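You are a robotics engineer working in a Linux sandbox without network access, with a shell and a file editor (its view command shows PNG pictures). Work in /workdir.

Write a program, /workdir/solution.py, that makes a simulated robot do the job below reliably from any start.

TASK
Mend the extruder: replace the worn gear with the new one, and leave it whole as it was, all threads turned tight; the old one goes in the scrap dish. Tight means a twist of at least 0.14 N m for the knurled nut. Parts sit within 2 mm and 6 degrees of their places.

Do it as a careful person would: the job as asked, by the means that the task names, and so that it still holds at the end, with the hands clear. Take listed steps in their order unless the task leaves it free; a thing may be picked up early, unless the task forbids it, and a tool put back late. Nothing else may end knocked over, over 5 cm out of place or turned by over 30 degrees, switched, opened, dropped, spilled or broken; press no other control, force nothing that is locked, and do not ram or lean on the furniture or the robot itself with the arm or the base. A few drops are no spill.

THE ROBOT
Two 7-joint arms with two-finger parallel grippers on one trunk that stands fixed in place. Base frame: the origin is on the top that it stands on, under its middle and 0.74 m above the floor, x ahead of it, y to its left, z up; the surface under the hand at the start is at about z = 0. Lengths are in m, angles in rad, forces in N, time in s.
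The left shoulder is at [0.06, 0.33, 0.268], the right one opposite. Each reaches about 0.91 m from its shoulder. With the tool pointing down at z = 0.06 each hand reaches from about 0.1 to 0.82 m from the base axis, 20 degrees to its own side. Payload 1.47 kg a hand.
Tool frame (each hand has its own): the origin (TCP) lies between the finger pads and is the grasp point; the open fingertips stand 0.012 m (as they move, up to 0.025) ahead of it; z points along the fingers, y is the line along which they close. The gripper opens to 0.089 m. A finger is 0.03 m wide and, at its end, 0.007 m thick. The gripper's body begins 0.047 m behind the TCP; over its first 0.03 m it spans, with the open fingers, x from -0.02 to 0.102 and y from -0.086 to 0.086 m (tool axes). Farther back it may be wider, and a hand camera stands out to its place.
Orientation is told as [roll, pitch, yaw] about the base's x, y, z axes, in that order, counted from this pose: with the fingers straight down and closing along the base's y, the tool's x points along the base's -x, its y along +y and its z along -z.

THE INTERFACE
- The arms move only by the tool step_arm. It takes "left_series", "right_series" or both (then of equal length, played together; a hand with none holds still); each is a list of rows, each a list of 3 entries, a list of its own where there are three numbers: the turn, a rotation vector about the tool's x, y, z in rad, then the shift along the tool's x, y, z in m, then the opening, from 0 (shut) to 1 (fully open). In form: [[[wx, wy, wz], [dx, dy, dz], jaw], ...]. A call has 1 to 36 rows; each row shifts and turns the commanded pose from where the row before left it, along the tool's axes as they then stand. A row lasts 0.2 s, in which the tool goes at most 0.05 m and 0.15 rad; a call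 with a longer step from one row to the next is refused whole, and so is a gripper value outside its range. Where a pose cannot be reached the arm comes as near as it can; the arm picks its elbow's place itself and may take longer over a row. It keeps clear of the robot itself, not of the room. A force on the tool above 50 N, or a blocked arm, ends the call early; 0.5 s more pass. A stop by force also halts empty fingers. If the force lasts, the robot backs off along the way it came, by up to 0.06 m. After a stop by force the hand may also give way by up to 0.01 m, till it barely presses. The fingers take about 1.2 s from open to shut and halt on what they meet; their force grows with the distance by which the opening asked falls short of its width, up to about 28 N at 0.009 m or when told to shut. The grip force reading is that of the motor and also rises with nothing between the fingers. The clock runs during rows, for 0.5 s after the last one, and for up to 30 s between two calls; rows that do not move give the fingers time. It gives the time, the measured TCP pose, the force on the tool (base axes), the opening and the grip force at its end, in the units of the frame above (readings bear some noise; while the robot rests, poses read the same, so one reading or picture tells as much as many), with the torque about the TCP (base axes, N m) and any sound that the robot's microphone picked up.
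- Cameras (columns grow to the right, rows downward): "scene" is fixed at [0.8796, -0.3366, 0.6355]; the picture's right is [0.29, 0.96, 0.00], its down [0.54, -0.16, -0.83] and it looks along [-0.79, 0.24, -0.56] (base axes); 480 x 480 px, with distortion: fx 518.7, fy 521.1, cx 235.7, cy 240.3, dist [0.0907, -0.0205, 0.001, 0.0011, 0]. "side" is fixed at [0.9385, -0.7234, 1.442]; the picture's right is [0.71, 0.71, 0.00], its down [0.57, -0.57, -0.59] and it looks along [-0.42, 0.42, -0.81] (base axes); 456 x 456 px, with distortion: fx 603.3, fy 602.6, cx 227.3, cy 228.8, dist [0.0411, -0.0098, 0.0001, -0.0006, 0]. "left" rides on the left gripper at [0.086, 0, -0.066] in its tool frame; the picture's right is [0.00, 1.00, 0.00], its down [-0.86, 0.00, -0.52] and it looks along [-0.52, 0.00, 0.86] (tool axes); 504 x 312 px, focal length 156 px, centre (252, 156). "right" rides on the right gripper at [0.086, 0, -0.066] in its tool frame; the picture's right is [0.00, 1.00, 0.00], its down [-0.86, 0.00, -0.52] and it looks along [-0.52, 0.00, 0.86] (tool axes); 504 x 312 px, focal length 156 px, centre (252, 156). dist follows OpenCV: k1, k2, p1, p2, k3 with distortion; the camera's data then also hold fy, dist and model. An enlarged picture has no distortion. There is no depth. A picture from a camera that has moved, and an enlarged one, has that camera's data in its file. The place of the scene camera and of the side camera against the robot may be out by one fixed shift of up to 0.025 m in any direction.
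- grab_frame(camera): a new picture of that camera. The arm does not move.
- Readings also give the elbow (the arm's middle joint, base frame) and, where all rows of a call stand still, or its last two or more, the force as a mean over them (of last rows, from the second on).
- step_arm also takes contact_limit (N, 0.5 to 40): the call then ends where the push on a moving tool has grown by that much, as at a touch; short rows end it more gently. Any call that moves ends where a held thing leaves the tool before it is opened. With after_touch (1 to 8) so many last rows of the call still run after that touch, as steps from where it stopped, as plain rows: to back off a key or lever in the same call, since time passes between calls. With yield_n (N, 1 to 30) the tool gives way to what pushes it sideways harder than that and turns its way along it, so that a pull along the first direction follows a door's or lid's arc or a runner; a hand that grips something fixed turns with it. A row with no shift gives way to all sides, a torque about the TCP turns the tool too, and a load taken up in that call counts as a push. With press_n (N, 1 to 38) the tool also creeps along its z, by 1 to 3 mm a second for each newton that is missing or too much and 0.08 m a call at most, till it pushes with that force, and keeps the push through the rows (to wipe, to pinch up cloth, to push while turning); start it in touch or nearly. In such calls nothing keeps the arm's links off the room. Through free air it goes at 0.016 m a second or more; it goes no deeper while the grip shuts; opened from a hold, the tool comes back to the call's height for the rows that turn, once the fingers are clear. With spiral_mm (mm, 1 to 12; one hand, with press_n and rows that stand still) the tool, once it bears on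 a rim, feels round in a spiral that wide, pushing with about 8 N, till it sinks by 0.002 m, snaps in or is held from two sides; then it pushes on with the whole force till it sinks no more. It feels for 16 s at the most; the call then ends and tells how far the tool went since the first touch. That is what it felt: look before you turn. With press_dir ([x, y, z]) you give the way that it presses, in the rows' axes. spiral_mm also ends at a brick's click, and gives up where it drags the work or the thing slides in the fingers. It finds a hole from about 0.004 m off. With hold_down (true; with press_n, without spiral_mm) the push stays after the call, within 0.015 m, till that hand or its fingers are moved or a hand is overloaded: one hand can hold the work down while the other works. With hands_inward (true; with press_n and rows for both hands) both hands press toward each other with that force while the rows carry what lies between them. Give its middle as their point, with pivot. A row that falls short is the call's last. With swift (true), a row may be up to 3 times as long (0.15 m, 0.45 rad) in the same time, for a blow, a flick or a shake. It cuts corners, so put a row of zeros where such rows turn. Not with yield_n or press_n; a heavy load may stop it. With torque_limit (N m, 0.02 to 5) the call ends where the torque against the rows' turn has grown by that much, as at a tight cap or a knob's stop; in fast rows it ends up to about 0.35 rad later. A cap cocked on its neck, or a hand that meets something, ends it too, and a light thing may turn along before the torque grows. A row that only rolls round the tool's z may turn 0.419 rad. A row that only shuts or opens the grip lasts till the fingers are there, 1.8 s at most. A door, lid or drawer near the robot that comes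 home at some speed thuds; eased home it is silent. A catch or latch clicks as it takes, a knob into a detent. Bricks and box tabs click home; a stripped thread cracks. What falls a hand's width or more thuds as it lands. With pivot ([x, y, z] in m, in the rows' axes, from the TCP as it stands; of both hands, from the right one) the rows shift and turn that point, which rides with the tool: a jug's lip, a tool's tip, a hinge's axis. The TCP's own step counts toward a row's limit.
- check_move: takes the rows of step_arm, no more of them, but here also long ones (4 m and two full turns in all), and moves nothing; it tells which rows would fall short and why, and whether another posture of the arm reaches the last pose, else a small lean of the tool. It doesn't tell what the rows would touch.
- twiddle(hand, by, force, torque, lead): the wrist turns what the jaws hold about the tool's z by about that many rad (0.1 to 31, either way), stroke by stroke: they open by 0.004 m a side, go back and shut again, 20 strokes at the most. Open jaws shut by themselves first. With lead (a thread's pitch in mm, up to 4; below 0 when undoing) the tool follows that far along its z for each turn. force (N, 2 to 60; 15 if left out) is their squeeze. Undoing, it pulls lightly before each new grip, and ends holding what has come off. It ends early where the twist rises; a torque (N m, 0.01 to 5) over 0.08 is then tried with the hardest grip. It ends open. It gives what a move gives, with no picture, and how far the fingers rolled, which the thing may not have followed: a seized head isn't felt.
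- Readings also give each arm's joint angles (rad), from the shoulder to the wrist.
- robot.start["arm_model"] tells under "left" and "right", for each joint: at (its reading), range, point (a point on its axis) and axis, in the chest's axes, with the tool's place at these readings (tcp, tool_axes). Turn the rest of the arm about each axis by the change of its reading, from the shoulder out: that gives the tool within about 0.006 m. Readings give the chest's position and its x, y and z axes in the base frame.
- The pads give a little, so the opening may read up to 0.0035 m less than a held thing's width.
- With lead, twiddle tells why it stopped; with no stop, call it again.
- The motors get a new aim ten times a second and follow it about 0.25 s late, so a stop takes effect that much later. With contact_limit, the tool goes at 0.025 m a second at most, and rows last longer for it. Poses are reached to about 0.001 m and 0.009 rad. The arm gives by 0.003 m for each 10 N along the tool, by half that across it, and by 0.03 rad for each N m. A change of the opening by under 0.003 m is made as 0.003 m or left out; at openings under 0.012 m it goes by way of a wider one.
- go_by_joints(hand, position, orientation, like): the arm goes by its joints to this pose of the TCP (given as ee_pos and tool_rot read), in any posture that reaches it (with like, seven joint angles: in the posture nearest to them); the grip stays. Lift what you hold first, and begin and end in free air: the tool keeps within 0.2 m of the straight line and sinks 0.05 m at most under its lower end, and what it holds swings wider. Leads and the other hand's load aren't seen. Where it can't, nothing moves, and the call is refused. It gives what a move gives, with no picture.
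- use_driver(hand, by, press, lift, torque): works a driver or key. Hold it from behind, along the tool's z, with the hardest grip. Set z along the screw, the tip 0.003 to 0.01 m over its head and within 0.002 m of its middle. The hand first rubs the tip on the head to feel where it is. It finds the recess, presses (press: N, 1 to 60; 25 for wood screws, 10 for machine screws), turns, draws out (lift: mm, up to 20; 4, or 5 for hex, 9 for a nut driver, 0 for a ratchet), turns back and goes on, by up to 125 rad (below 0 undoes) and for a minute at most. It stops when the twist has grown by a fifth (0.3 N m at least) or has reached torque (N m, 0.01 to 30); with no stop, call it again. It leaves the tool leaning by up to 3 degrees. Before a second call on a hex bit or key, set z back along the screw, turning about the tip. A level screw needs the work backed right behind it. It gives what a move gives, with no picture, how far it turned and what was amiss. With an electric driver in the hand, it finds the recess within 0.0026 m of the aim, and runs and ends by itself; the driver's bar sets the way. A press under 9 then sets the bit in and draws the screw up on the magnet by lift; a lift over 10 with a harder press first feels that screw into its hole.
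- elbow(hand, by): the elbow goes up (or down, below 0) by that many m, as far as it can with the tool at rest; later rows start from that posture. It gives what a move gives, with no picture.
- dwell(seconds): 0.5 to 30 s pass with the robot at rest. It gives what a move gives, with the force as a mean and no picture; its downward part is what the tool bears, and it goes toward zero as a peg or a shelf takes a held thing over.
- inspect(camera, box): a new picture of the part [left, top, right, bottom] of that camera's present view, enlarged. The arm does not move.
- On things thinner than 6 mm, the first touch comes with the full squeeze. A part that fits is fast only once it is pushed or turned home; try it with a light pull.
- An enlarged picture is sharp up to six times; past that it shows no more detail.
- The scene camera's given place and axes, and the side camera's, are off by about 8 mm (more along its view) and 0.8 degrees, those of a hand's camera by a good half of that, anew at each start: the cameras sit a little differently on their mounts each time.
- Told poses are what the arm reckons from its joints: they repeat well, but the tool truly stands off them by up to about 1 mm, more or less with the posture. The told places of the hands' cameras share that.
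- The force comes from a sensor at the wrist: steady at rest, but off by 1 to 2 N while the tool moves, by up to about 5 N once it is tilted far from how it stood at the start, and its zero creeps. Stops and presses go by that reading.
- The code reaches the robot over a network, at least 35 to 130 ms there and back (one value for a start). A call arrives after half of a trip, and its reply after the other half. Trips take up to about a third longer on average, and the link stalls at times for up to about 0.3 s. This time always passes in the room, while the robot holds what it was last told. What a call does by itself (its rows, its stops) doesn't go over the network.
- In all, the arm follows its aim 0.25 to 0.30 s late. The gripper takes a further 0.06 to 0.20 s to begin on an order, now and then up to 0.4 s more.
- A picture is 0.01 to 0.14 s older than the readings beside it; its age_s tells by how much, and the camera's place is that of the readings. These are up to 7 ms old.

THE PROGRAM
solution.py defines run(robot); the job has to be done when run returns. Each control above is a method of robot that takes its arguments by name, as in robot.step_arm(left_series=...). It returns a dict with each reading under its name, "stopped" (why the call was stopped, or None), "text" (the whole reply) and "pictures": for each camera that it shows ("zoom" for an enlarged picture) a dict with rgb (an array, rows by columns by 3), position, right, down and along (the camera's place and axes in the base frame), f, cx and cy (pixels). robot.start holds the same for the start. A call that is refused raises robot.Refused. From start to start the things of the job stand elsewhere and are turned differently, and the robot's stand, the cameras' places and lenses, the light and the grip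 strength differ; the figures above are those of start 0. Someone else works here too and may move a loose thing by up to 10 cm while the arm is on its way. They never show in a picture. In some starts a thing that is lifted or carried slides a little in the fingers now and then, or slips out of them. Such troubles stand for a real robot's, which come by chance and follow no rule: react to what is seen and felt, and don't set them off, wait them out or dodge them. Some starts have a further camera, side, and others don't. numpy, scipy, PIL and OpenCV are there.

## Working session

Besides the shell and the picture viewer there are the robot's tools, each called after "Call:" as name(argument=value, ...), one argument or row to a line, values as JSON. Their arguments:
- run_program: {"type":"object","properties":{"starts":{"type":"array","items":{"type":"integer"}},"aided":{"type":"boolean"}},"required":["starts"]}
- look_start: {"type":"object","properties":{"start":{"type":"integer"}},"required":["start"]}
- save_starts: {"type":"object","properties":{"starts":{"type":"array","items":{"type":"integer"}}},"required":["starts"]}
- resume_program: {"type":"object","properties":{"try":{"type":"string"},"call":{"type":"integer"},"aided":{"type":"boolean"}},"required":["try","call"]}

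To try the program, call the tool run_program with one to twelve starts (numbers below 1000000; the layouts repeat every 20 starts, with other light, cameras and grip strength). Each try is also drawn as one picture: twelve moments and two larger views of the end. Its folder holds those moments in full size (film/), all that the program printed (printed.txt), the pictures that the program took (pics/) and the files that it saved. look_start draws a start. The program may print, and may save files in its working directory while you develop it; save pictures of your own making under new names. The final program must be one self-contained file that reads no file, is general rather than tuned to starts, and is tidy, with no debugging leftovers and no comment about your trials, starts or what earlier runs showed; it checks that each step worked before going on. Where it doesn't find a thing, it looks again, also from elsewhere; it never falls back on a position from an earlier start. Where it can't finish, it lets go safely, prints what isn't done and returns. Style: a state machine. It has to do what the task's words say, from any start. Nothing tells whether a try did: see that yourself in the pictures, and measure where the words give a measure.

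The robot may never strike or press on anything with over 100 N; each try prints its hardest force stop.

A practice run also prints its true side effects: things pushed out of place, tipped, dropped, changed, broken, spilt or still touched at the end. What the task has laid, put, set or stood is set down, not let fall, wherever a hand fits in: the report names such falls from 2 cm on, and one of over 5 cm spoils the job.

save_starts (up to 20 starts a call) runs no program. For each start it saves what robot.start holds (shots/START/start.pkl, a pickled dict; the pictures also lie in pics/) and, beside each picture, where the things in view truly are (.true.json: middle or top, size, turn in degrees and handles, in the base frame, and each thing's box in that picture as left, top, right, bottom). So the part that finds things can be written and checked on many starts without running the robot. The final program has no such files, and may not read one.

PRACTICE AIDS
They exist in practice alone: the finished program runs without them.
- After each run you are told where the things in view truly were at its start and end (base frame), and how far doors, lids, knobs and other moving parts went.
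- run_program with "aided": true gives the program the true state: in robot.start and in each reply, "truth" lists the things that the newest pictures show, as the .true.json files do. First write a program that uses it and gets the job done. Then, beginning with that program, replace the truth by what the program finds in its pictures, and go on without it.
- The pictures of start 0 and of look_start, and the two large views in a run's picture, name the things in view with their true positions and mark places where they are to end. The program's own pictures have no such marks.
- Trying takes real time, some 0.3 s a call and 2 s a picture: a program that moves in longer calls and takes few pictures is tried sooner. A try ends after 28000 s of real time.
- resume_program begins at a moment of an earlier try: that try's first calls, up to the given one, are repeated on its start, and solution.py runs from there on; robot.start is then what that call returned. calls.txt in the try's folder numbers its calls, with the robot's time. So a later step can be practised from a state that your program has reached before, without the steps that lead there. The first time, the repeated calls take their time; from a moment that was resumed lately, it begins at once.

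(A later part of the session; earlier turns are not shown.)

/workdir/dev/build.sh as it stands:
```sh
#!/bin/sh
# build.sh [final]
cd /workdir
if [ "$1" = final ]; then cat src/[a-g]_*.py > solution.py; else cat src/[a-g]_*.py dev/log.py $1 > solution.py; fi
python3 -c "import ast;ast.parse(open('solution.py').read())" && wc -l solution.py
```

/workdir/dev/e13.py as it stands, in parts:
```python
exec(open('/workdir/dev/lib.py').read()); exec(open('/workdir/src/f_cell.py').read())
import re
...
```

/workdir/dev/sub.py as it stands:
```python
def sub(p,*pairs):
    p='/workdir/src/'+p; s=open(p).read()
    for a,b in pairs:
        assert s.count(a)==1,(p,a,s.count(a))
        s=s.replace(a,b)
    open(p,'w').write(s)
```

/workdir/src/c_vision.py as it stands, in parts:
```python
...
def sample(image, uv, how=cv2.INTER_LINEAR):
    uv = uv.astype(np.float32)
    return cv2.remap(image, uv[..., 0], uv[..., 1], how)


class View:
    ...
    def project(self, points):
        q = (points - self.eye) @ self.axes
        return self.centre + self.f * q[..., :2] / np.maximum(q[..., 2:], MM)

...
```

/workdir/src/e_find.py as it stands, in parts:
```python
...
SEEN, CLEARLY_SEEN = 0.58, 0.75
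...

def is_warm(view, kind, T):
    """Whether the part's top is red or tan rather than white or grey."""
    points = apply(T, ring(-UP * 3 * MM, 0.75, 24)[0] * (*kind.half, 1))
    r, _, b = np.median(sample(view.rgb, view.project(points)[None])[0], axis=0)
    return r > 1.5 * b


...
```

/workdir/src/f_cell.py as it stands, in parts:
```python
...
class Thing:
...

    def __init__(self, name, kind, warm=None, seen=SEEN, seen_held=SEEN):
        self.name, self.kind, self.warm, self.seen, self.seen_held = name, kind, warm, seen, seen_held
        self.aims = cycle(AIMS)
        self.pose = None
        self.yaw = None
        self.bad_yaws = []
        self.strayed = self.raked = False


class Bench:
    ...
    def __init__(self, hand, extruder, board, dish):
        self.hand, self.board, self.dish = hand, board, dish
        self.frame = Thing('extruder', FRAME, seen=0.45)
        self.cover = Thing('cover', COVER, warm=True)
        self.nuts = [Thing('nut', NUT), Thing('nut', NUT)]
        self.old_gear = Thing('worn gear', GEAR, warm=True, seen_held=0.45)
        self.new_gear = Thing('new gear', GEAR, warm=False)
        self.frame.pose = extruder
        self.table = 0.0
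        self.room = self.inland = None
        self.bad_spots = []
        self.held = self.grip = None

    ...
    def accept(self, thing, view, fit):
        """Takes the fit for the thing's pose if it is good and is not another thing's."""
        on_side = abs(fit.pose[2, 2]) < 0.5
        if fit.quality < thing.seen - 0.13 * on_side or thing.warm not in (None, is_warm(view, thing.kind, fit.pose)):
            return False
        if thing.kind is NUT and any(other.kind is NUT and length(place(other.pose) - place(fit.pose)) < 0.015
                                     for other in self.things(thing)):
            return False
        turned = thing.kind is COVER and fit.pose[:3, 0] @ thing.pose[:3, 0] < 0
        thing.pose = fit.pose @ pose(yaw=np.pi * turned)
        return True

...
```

```bash
cd /workdir && grep -n " v56 \| v55 \| v57 " runs/053_start88/log.txt | cut -c1-150; python3 - <<'E'
import sys; sys.path.insert(0,'dev')
from sub import sub
sub('e_find.py',('''def is_warm(view, kind, T):
    """Whether the part's top is red or tan rather than white or grey."""
''','''def colour_of(view, kind, T):
    """Whether the part's top is red, tan or, like white and grey, plain."""
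'''),('''    r, _, b = np.median(sample(view.rgb, view.project(points)[None])[0], axis=0)
    return r > 1.5 * b
''','''    r, g, b = np.median(sample(view.rgb, view.project(points)[None])[0], axis=0)
    return 'red' if r > 2.2 * g else 'tan' if r > 1.5 * b else 'plain'
'''))
sub('f_cell.py',('''kind, warm=None, seen=SEEN, seen_held=SEEN):
        self.name, self.kind, self.warm, self.seen, self.seen_held = name, kind, warm, seen, seen_held''','''kind, colour=None, seen=SEEN, seen_held=SEEN):
        self.name, self.kind, self.colour, self.seen, self.seen_held = name, kind, colour, seen, seen_held'''),
("COVER, warm=True)","COVER, 'red')"),("GEAR, warm=True,","GEAR, 'tan',"),("GEAR, warm=False)","GEAR, 'plain')"),
('''        if fit.quality < thing.seen - 0.13 * on_side or thing.warm not in (None, is_warm(view, thing.kind, fit.pose)):
            return False
''','''        if fit.quality < thing.seen - 0.13 * on_side:
            return False
        if thing.colour not in (None, colour_of(view, thing.kind, fit.pose)):
            return False
'''))
E
grep -n "warm" src/*.py dev/log.py; python3 dev/mont.py dev/m.png 2 1 0.7 runs/053_start88/v/0056.png runs/060_start109/v/0075.png
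```

```text
226:  320.5    detect COVER v55 q0.57 [ 366.94 -197.76    6.09] yaw 62.0 tilt [-2.8  3.4]
227:  320.5    accept cover v55 False q0.57 [ 366.94 -197.76    6.09] yaw 62.0 tilt [-2.8  3.4]
228:  320.5    detect COVER v56 q0.68 [ 356.81 -176.16   53.52] yaw 62.0 tilt [-4.1  3.3]
229:  320.5    accept cover v56 True q0.68 [ 356.81 -176.16   53.52] yaw 62.0 tilt [-4.1  3.3]
234:  334.6    detect COVER v57 q0.55 [ 358.54 -177.14   53.71] yaw 61.7 tilt [ 0.5 -0. ]
235:  334.6    accept cover v57 False q0.55 [ 358.54 -177.14   53.71] yaw 61.7 tilt [ 0.5 -0. ]
```

View /workdir/dev/m.png

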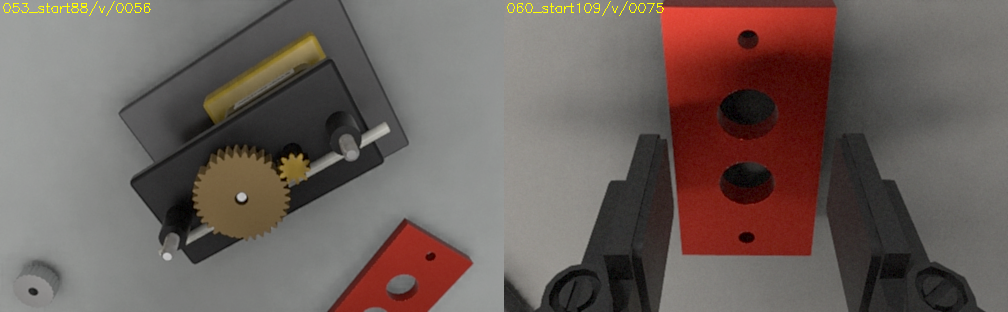

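```bash
cd /workdir && dev/build.sh; rm -rf dev/src_061; cp -r src dev/src_061
```

```text
1771 solution.py
```

Call:
run_program(
  starts=[112,114,115,116,117,118,119,120,121,122,123,124],
)

```text
start 112: the program ran to its end; ended at 768 s after 545 calls; force stops 0; side effects: none; picture: runs/061_start112/film.png
truly, at the start (base frame, m): extruder middle [0.363, -0.046, 0.045], turned 91.0 degrees; new gear middle [0.44, 0.177, 0.009], turned 28.0 degrees; extruder cover middle [0.363, -0.042, 0.08], turned 91.0 degrees; knurled nut middle [0.364, -0.079, 0.09], turned 91.0 degrees; knurled nut middle [0.362, -0.005, 0.09], turned 91.0 degrees; worn gear middle [0.363, -0.036, 0.067], turned 91.0 degrees; scrap dish top [0.338, 0.105, 0.01], turned 54.0 degrees; parts board middle [0.371, 0.113, 0.009], turned 73.0 degrees; scrap dish middle [0.338, 0.105, 0.017], turned -126.0 degrees
truly, at the end (base frame, m): extruder middle [0.362, -0.049, 0.045], turned 90.0 degrees; new gear middle [0.362, -0.039, 0.067], turned 61.0 degrees; extruder cover middle [0.362, -0.045, 0.08], turned 90.0 degrees; knurled nut middle [0.362, -0.082, 0.09], turned 176.0 degrees; knurled nut middle [0.362, -0.008, 0.09], turned -164.0 degrees; worn gear middle [0.338, 0.105, 0.019], turned 104.0 degrees; scrap dish top [0.338, 0.105, 0.01], turned 54.0 degrees; scrap dish middle [0.338, 0.105, 0.017], turned -126.0 degrees; parts board middle [0.371, 0.113, 0.009], turned 73.0 degrees; orange t-shirt middle [0.335, 0.566, 0.026], its own corners (two of the hem, then the upper outer ends) [[0.424, 0.519, 0.002], [0.307, 0.637, 0.002], [0.288, 0.615, 0.016], [0.358, 0.492, 0.001]], the middle of its top edge [0.227, 0.63, 0.008], 20% lying open
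start_nut: stopped in row 14 (right hand): the held thing left the tool; the commanded pose is now the measured one
The extruder is mended.

start 114: the program ran to its end; ended at 730 s after 517 calls; force stops 0; side effects: none; picture: runs/061_start114/film.png
truly, at the start (base frame, m): extruder middle [0.293, -0.171, 0.045], turned 118.0 degrees; new gear middle [0.452, 0.048, 0.015], turned -28.0 degrees; extruder cover middle [0.291, -0.167, 0.08], turned 118.0 degrees; knurled nut middle [0.308, -0.2, 0.09], turned 118.0 degrees; knurled nut middle [0.274, -0.134, 0.09], turned 118.0 degrees; worn gear middle [0.288, -0.162, 0.067], turned 118.0 degrees; scrap dish top [0.369, 0.057, 0.01], turned -116.0 degrees; scrap dish middle [0.369, 0.057, 0.017], turned 64.0 degrees; parts board middle [0.41, 0.037, 0.009], turned 64.0 degrees
truly, at the end (base frame, m): extruder middle [0.292, -0.169, 0.045], turned 118.0 degrees; new gear middle [0.288, -0.16, 0.067], turned -52.0 degrees; extruder cover middle [0.291, -0.166, 0.08], turned 118.0 degrees; knurled nut middle [0.308, -0.198, 0.09], turned 171.0 degrees; knurled nut middle [0.273, -0.133, 0.09], turned -158.0 degrees; worn gear middle [0.37, 0.056, 0.019], turned 117.0 degrees; scrap dish top [0.369, 0.057, 0.01], turned -116.0 degrees; scrap dish middle [0.369, 0.057, 0.017], turned 64.0 degrees; parts board middle [0.41, 0.037, 0.009], turned 64.0 degrees
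The extruder is mended.

start 115: the program ran to its end; ended at 812 s after 559 calls; force stops 0; side effects: none; picture: runs/061_start115/film.png
truly, at the start (base frame, m): extruder middle [0.318, -0.024, 0.045], turned 126.0 degrees; new gear middle [0.442, 0.235, 0.015], turned 157.0 degrees; extruder cover middle [0.315, -0.021, 0.08], turned 126.0 degrees; knurled nut middle [0.337, -0.051, 0.09], turned 126.0 degrees; knurled nut middle [0.294, 0.009, 0.09], turned 126.0 degrees; worn gear middle [0.312, -0.016, 0.067], turned 126.0 degrees; scrap dish top [0.326, 0.187, 0.01], turned -87.0 degrees; parts board middle [0.355, 0.213, 0.009], turned 75.0 degrees; scrap dish middle [0.326, 0.187, 0.017], turned 93.0 degrees
truly, at the end (base frame, m): extruder middle [0.314, -0.026, 0.045], turned 125.0 degrees; new gear middle [0.309, -0.018, 0.067], turned -136.0 degrees; extruder cover middle [0.312, -0.023, 0.08], turned 125.0 degrees; knurled nut middle [0.334, -0.053, 0.09], turned 80.0 degrees; knurled nut middle [0.291, 0.007, 0.09], turned -178.0 degrees; worn gear middle [0.326, 0.187, 0.019], turned 55.0 degrees; scrap dish top [0.326, 0.187, 0.01], turned -87.0 degrees; scrap dish middle [0.326, 0.187, 0.017], turned 93.0 degrees; parts board middle [0.355, 0.213, 0.009], turned 75.0 degrees; orange t-shirt middle [0.335, 0.616, 0.026], its own corners (two of the hem, then the upper outer ends) [[0.424, 0.569, 0.002], [0.307, 0.687, 0.002], [0.288, 0.665, 0.016], [0.358, 0.542, 0.001]], the middle of its top edge [0.227, 0.68, 0.008], 20% lying open
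The extruder is mended.

start 116: the program ran to its end; ended at 750 s after 560 calls; force stops 0; side effects: none; picture: runs/061_start116/film.png
truly, at the start (base frame, m): extruder middle [0.236, -0.144, 0.045], turned 88.0 degrees; new gear middle [0.31, 0.064, 0.015], turned -132.0 degrees; extruder cover middle [0.236, -0.14, 0.08], turned 88.0 degrees; knurled nut middle [0.234, -0.177, 0.09], turned 88.0 degrees; knurled nut middle [0.237, -0.103, 0.09], turned 88.0 degrees; worn gear middle [0.236, -0.134, 0.067], turned 88.0 degrees; scrap dish top [0.306, -0.024, 0.01], turned 1.0 degrees; scrap dish middle [0.306, -0.024, 0.017], turned -179.0 degrees; parts board middle [0.244, 0.033, 0.009], turned 84.0 degrees
truly, at the end (base frame, m): extruder middle [0.236, -0.142, 0.045], turned 87.0 degrees; new gear middle [0.237, -0.132, 0.067], turned -161.0 degrees; extruder cover middle [0.236, -0.138, 0.08], turned 87.0 degrees; knurled nut middle [0.235, -0.175, 0.09], turned 65.0 degrees; knurled nut middle [0.239, -0.101, 0.09], turned -162.0 degrees; worn gear middle [0.304, -0.023, 0.019], turned 131.0 degrees; scrap dish top [0.306, -0.024, 0.01], turned 1.0 degrees; scrap dish middle [0.306, -0.024, 0.017], turned -179.0 degrees; parts board middle [0.244, 0.033, 0.009], turned 84.0 degrees
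park_cover: the cover has slipped out
The extruder is mended.

start 117: the program ran to its end; ended at 726 s after 549 calls; force stops 0; side effects: none; picture: runs/061_start117/film.png
truly, at the start (base frame, m): extruder middle [0.228, -0.143, 0.045], turned 48.0 degrees; new gear middle [0.443, 0.149, 0.015], turned 64.0 degrees; extruder cover middle [0.231, -0.14, 0.08], turned 48.0 degrees; knurled nut middle [0.206, -0.167, 0.09], turned 48.0 degrees; knurled nut middle [0.256, -0.112, 0.09], turned 48.0 degrees; worn gear middle [0.235, -0.135, 0.067], turned 48.0 degrees; scrap dish top [0.299, 0.131, 0.01], turned -122.0 degrees; scrap dish middle [0.299, 0.131, 0.017], turned 58.0 degrees; parts board middle [0.361, 0.155, 0.009], turned 77.0 degrees
truly, at the end (base frame, m): extruder middle [0.227, -0.138, 0.045], turned 51.0 degrees; new gear middle [0.234, -0.131, 0.067], turned -38.0 degrees; extruder cover middle [0.23, -0.135, 0.08], turned 52.0 degrees; knurled nut middle [0.207, -0.164, 0.09], turned 15.0 degrees; knurled nut middle [0.253, -0.107, 0.09], turned 81.0 degrees; worn gear middle [0.299, 0.13, 0.019], turned 113.0 degrees; scrap dish top [0.299, 0.131, 0.01], turned -122.0 degrees; scrap dish middle [0.299, 0.131, 0.017], turned 58.0 degrees; parts board middle [0.361, 0.155, 0.009], turned 77.0 degrees
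The extruder is mended.

start 118: the program ran to its end; ended at 807 s after 569 calls; force stops 0; side effects: none; picture: runs/061_start118/film.png
truly, at the start (base frame, m): extruder middle [0.349, -0.217, 0.045], turned 86.0 degrees; new gear middle [0.324, -0.033, 0.015], turned -85.0 degrees; extruder cover middle [0.349, -0.213, 0.08], turned 86.0 degrees; knurled nut middle [0.346, -0.25, 0.09], turned 86.0 degrees; knurled nut middle [0.352, -0.176, 0.09], turned 86.0 degrees; worn gear middle [0.35, -0.207, 0.067], turned 86.0 degrees; scrap dish top [0.258, 0.046, 0.01], turned -38.0 degrees; scrap dish middle [0.258, 0.046, 0.017], turned 142.0 degrees; parts board middle [0.23, -0.007, 0.009], turned 97.0 degrees
truly, at the end (base frame, m): extruder middle [0.347, -0.214, 0.045], turned 85.0 degrees; new gear middle [0.348, -0.204, 0.067], turned -119.0 degrees; extruder cover middle [0.348, -0.211, 0.08], turned 85.0 degrees; knurled nut middle [0.345, -0.247, 0.09], turned -118.0 degrees; knurled nut middle [0.35, -0.173, 0.09], turned -131.0 degrees; worn gear middle [0.258, 0.047, 0.019], turned 88.0 degrees; scrap dish top [0.259, 0.046, 0.01], turned -38.0 degrees; scrap dish middle [0.259, 0.046, 0.017], turned 142.0 degrees; parts board middle [0.23, -0.008, 0.009], turned 97.0 degrees
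park_cover: stopped in row 22 (left hand): the held thing left the tool; the commanded pose is now the measured one
The extruder is mended.

start 119: the program ran to its end; ended at 1348 s after 960 calls; force stops 0; side effects: none; picture: runs/061_start119/film.png
truly, at the start (base frame, m): extruder middle [0.204, 0.028, 0.045], turned 29.0 degrees; new gear middle [0.353, 0.193, 0.015], turned -131.0 degrees; extruder cover middle [0.207, 0.03, 0.08], turned 29.0 degrees; knurled nut middle [0.175, 0.013, 0.09], turned 29.0 degrees; knurled nut middle [0.24, 0.048, 0.09], turned 29.0 degrees; worn gear middle [0.213, 0.033, 0.067], turned 29.0 degrees; scrap dish top [0.221, 0.21, 0.01], turned -94.0 degrees; parts board middle [0.278, 0.219, 0.009], turned 101.0 degrees; scrap dish middle [0.221, 0.21, 0.017], turned 86.0 degrees; orange t-shirt middle [0.285, 0.616, 0.026], its own corners (two of the hem, then the upper outer ends) [[0.374, 0.569, 0.002], [0.257, 0.687, 0.002], [0.238, 0.665, 0.016], [0.307, 0.542, 0.001]], the middle of its top edge [0.177, 0.68, 0.008], 20% lying open
truly, at the end (base frame, m): extruder middle [0.205, 0.025, 0.045], turned 26.0 degrees; new gear middle [0.214, 0.029, 0.067], turned -160.0 degrees; extruder cover middle [0.209, 0.026, 0.08], turned 26.0 degrees; knurled nut middle [0.175, 0.01, 0.09], turned 142.0 degrees; knurled nut middle [0.242, 0.043, 0.09], turned -75.0 degrees; worn gear middle [0.223, 0.21, 0.019], turned -48.0 degrees; scrap dish top [0.221, 0.21, 0.01], turned -94.0 degrees; scrap dish middle [0.221, 0.21, 0.017], turned 86.0 degrees; orange t-shirt middle [0.285, 0.616, 0.026], its own corners (two of the hem, then the upper outer ends) [[0.374, 0.569, 0.002], [0.257,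 0.687, 0.002], [0.238, 0.665, 0.016], [0.307, 0.542, 0.001]], the middle of its top edge [0.177, 0.68, 0.008], 20% lying open; parts board middle [0.278, 0.219, 0.009], turned 101.0 degrees
park_nut: stopped in row 10 (right hand): the held thing left the tool; the commanded pose is now the measured one
start_nut: stopped in row 26 (right hand): the held thing left the tool; the commanded pose is now the measured one
start_nut: the nut does not come free
start_nut: the nut does not come free
start_nut: the nut does not come free
start_nut: the nut does not come free
start_nut: the nut does not come free
start_nut: the nut does not come free
start_nut: the nut does not come free
start_nut: the nut does not come free
start_nut: the nut does not come free
start_nut: the nut does not come free
start_nut: the nut does not come free
Not done: putting the nuts back, tightening the nuts, the last check

start 120: the program ran to its end; ended at 722 s after 536 calls; force stops 0; side effects: none; picture: runs/061_start120/film.png
truly, at the start (base frame, m): extruder middle [0.271, -0.154, 0.045], turned 110.0 degrees; new gear middle [0.434, 0.092, 0.015], turned 76.0 degrees; extruder cover middle [0.269, -0.15, 0.08], turned 110.0 degrees; knurled nut middle [0.282, -0.185, 0.09], turned 110.0 degrees; knurled nut middle [0.256, -0.115, 0.09], turned 110.0 degrees; worn gear middle [0.267, -0.145, 0.067], turned 110.0 degrees; scrap dish top [0.332, 0.079, 0.01], turned 135.0 degrees; scrap dish middle [0.332, 0.079, 0.017], turned -45.0 degrees; parts board middle [0.409, 0.098, 0.009], turned 87.0 degrees
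truly, at the end (base frame, m): extruder middle [0.27, -0.153, 0.045], turned 110.0 degrees; new gear middle [0.267, -0.144, 0.067], turned 32.0 degrees; extruder cover middle [0.269, -0.149, 0.08], turned 110.0 degrees; knurled nut middle [0.281, -0.184, 0.09], turned 166.0 degrees; knurled nut middle [0.256, -0.115, 0.09], turned -151.0 degrees; worn gear middle [0.332, 0.079, 0.019], turned 176.0 degrees; scrap dish top [0.332, 0.079, 0.01], turned 135.0 degrees; scrap dish middle [0.332, 0.079, 0.017], turned -45.0 degrees; parts board middle [0.409, 0.098, 0.009], turned 87.0 degrees
The extruder is mended.

start 121: the program ran to its end; ended at 741 s after 534 calls; force stops 0; side effects: none; picture: runs/061_start121/film.png
truly, at the start (base frame, m): extruder middle [0.214, -0.116, 0.045], turned 52.0 degrees; new gear middle [0.313, 0.089, 0.015], turned 116.0 degrees; extruder cover middle [0.217, -0.113, 0.08], turned 52.0 degrees; knurled nut middle [0.194, -0.142, 0.09], turned 52.0 degrees; knurled nut middle [0.239, -0.084, 0.09], turned 52.0 degrees; worn gear middle [0.22, -0.108, 0.067], turned 52.0 degrees; scrap dish top [0.242, 0.044, 0.01], turned -54.0 degrees; parts board middle [0.264, 0.064, 0.009], turned 116.0 degrees; scrap dish middle [0.242, 0.044, 0.017], turned 126.0 degrees
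truly, at the end (base frame, m): extruder middle [0.214, -0.114, 0.045], turned 53.0 degrees; new gear middle [0.221, -0.106, 0.067], turned -21.0 degrees; extruder cover middle [0.217, -0.111, 0.08], turned 53.0 degrees; knurled nut middle [0.194, -0.14, 0.09], turned 33.0 degrees; knurled nut middle [0.239, -0.082, 0.09], turned -132.0 degrees; worn gear middle [0.242, 0.045, 0.019], turned 84.0 degrees; scrap dish top [0.242, 0.044, 0.01], turned -54.0 degrees; scrap dish middle [0.242, 0.044, 0.017], turned 126.0 degrees; parts board middle [0.264, 0.064, 0.009], turned 116.0 degrees
The extruder is mended.

start 122: the program ran to its end; ended at 677 s after 525 calls; force stops 0; side effects: none; picture: runs/061_start122/film.png
truly, at the start (base frame, m): extruder middle [0.281, -0.217, 0.045], turned 120.0 degrees; new gear middle [0.33, 0.055, 0.015], turned -75.0 degrees; extruder cover middle [0.279, -0.214, 0.08], turned 120.0 degrees; knurled nut middle [0.297, -0.246, 0.09], turned 120.0 degrees; knurled nut middle [0.26, -0.182, 0.09], turned 120.0 degrees; worn gear middle [0.276, -0.209, 0.067], turned 120.0 degrees; scrap dish top [0.258, 0.008, 0.01], turned 8.0 degrees; parts board middle [0.303, 0.05, 0.009], turned 103.0 degrees; scrap dish middle [0.258, 0.008, 0.017], turned -172.0 degrees
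truly, at the end (base frame, m): extruder middle [0.279, -0.215, 0.045], turned 120.0 degrees; new gear middle [0.274, -0.207, 0.067], turned -134.0 degrees; extruder cover middle [0.276, -0.212, 0.08], turned 120.0 degrees; knurled nut middle [0.295, -0.244, 0.09], turned 169.0 degrees; knurled nut middle [0.258, -0.18, 0.09], turned 104.0 degrees; worn gear middle [0.257, 0.008, 0.019], turned 149.0 degrees; scrap dish top [0.258, 0.008, 0.01], turned 8.0 degrees; scrap dish middle [0.258, 0.008, 0.017], turned -172.0 degrees; parts board middle [0.303, 0.05, 0.009], turned 103.0 degrees
The extruder is mended.

start 123: the program ran to its end; ended at 760 s after 558 calls; force stops 0; side effects: none; picture: runs/061_start123/film.png
truly, at the start (base frame, m): extruder middle [0.381, -0.181, 0.045], turned 105.0 degrees; new gear middle [0.389, 0.016, 0.015], turned -85.0 degrees; extruder cover middle [0.38, -0.177, 0.08], turned 105.0 degrees; knurled nut middle [0.389, -0.213, 0.09], turned 105.0 degrees; knurled nut middle [0.37, -0.141, 0.09], turned 105.0 degrees; worn gear middle [0.378, -0.171, 0.067], turned 105.0 degrees; scrap dish top [0.264, 0.047, 0.01], turned -112.0 degrees; parts board middle [0.305, 0.03, 0.009], turned 68.0 degrees; scrap dish middle [0.264, 0.047, 0.017], turned 68.0 degrees
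truly, at the end (base frame, m): extruder middle [0.38, -0.18, 0.045], turned 106.0 degrees; new gear middle [0.377, -0.17, 0.067], turned -30.0 degrees; extruder cover middle [0.379, -0.175, 0.08], turned 106.0 degrees; knurled nut middle [0.389, -0.212, 0.09], turned 111.0 degrees; knurled nut middle [0.369, -0.14, 0.09], turned 64.0 degrees; worn gear middle [0.264, 0.047, 0.019], turned 29.0 degrees; scrap dish top [0.264, 0.047, 0.01], turned -112.0 degrees; scrap dish middle [0.264, 0.047, 0.017], turned 68.0 degrees; parts board middle [0.305, 0.03, 0.009], turned 68.0 degrees; orange t-shirt middle [0.285, 0.466, 0.026], its own corners (two of the hem, then the upper outer ends) [[0.374, 0.419, 0.002], [0.257, 0.537, 0.002], [0.238, 0.515, 0.016], [0.308, 0.392, 0.001]], the middle of its top edge [0.177, 0.53, 0.008], 20% lying open
The extruder is mended.

start 124: the program ran to its end; ended at 755 s after 548 calls; force stops 0; side effects: none; picture: runs/061_start124/film.png
truly, at the start (base frame, m): extruder middle [0.362, -0.019, 0.045], turned 176.0 degrees; new gear middle [0.307, 0.194, 0.009], turned 108.0 degrees; extruder cover middle [0.358, -0.018, 0.08], turned 176.0 degrees; knurled nut middle [0.395, -0.021, 0.09], turned 176.0 degrees; knurled nut middle [0.322, -0.016, 0.09], turned 176.0 degrees; worn gear middle [0.352, -0.018, 0.067], turned 176.0 degrees; scrap dish top [0.196, 0.152, 0.01], turned -81.0 degrees; parts board middle [0.209, 0.195, 0.009], turned 135.0 degrees; scrap dish middle [0.196, 0.152, 0.017], turned 99.0 degrees
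truly, at the end (base frame, m): extruder middle [0.361, -0.021, 0.045], turned 177.0 degrees; new gear middle [0.351, -0.021, 0.067], turned 40.0 degrees; extruder cover middle [0.358, -0.021, 0.08], turned 177.0 degrees; knurled nut middle [0.394, -0.023, 0.09], turned -133.0 degrees; knurled nut middle [0.321, -0.019, 0.09], turned -129.0 degrees; worn gear middle [0.196, 0.152, 0.019], turned -126.0 degrees; scrap dish top [0.196, 0.152, 0.01], turned -81.0 degrees; scrap dish middle [0.196, 0.152, 0.017], turned 99.0 degrees; parts board middle [0.209, 0.195, 0.009], turned 135.0 degrees
fit_cover: a finger met something beside the cover
The extruder is mended.
```

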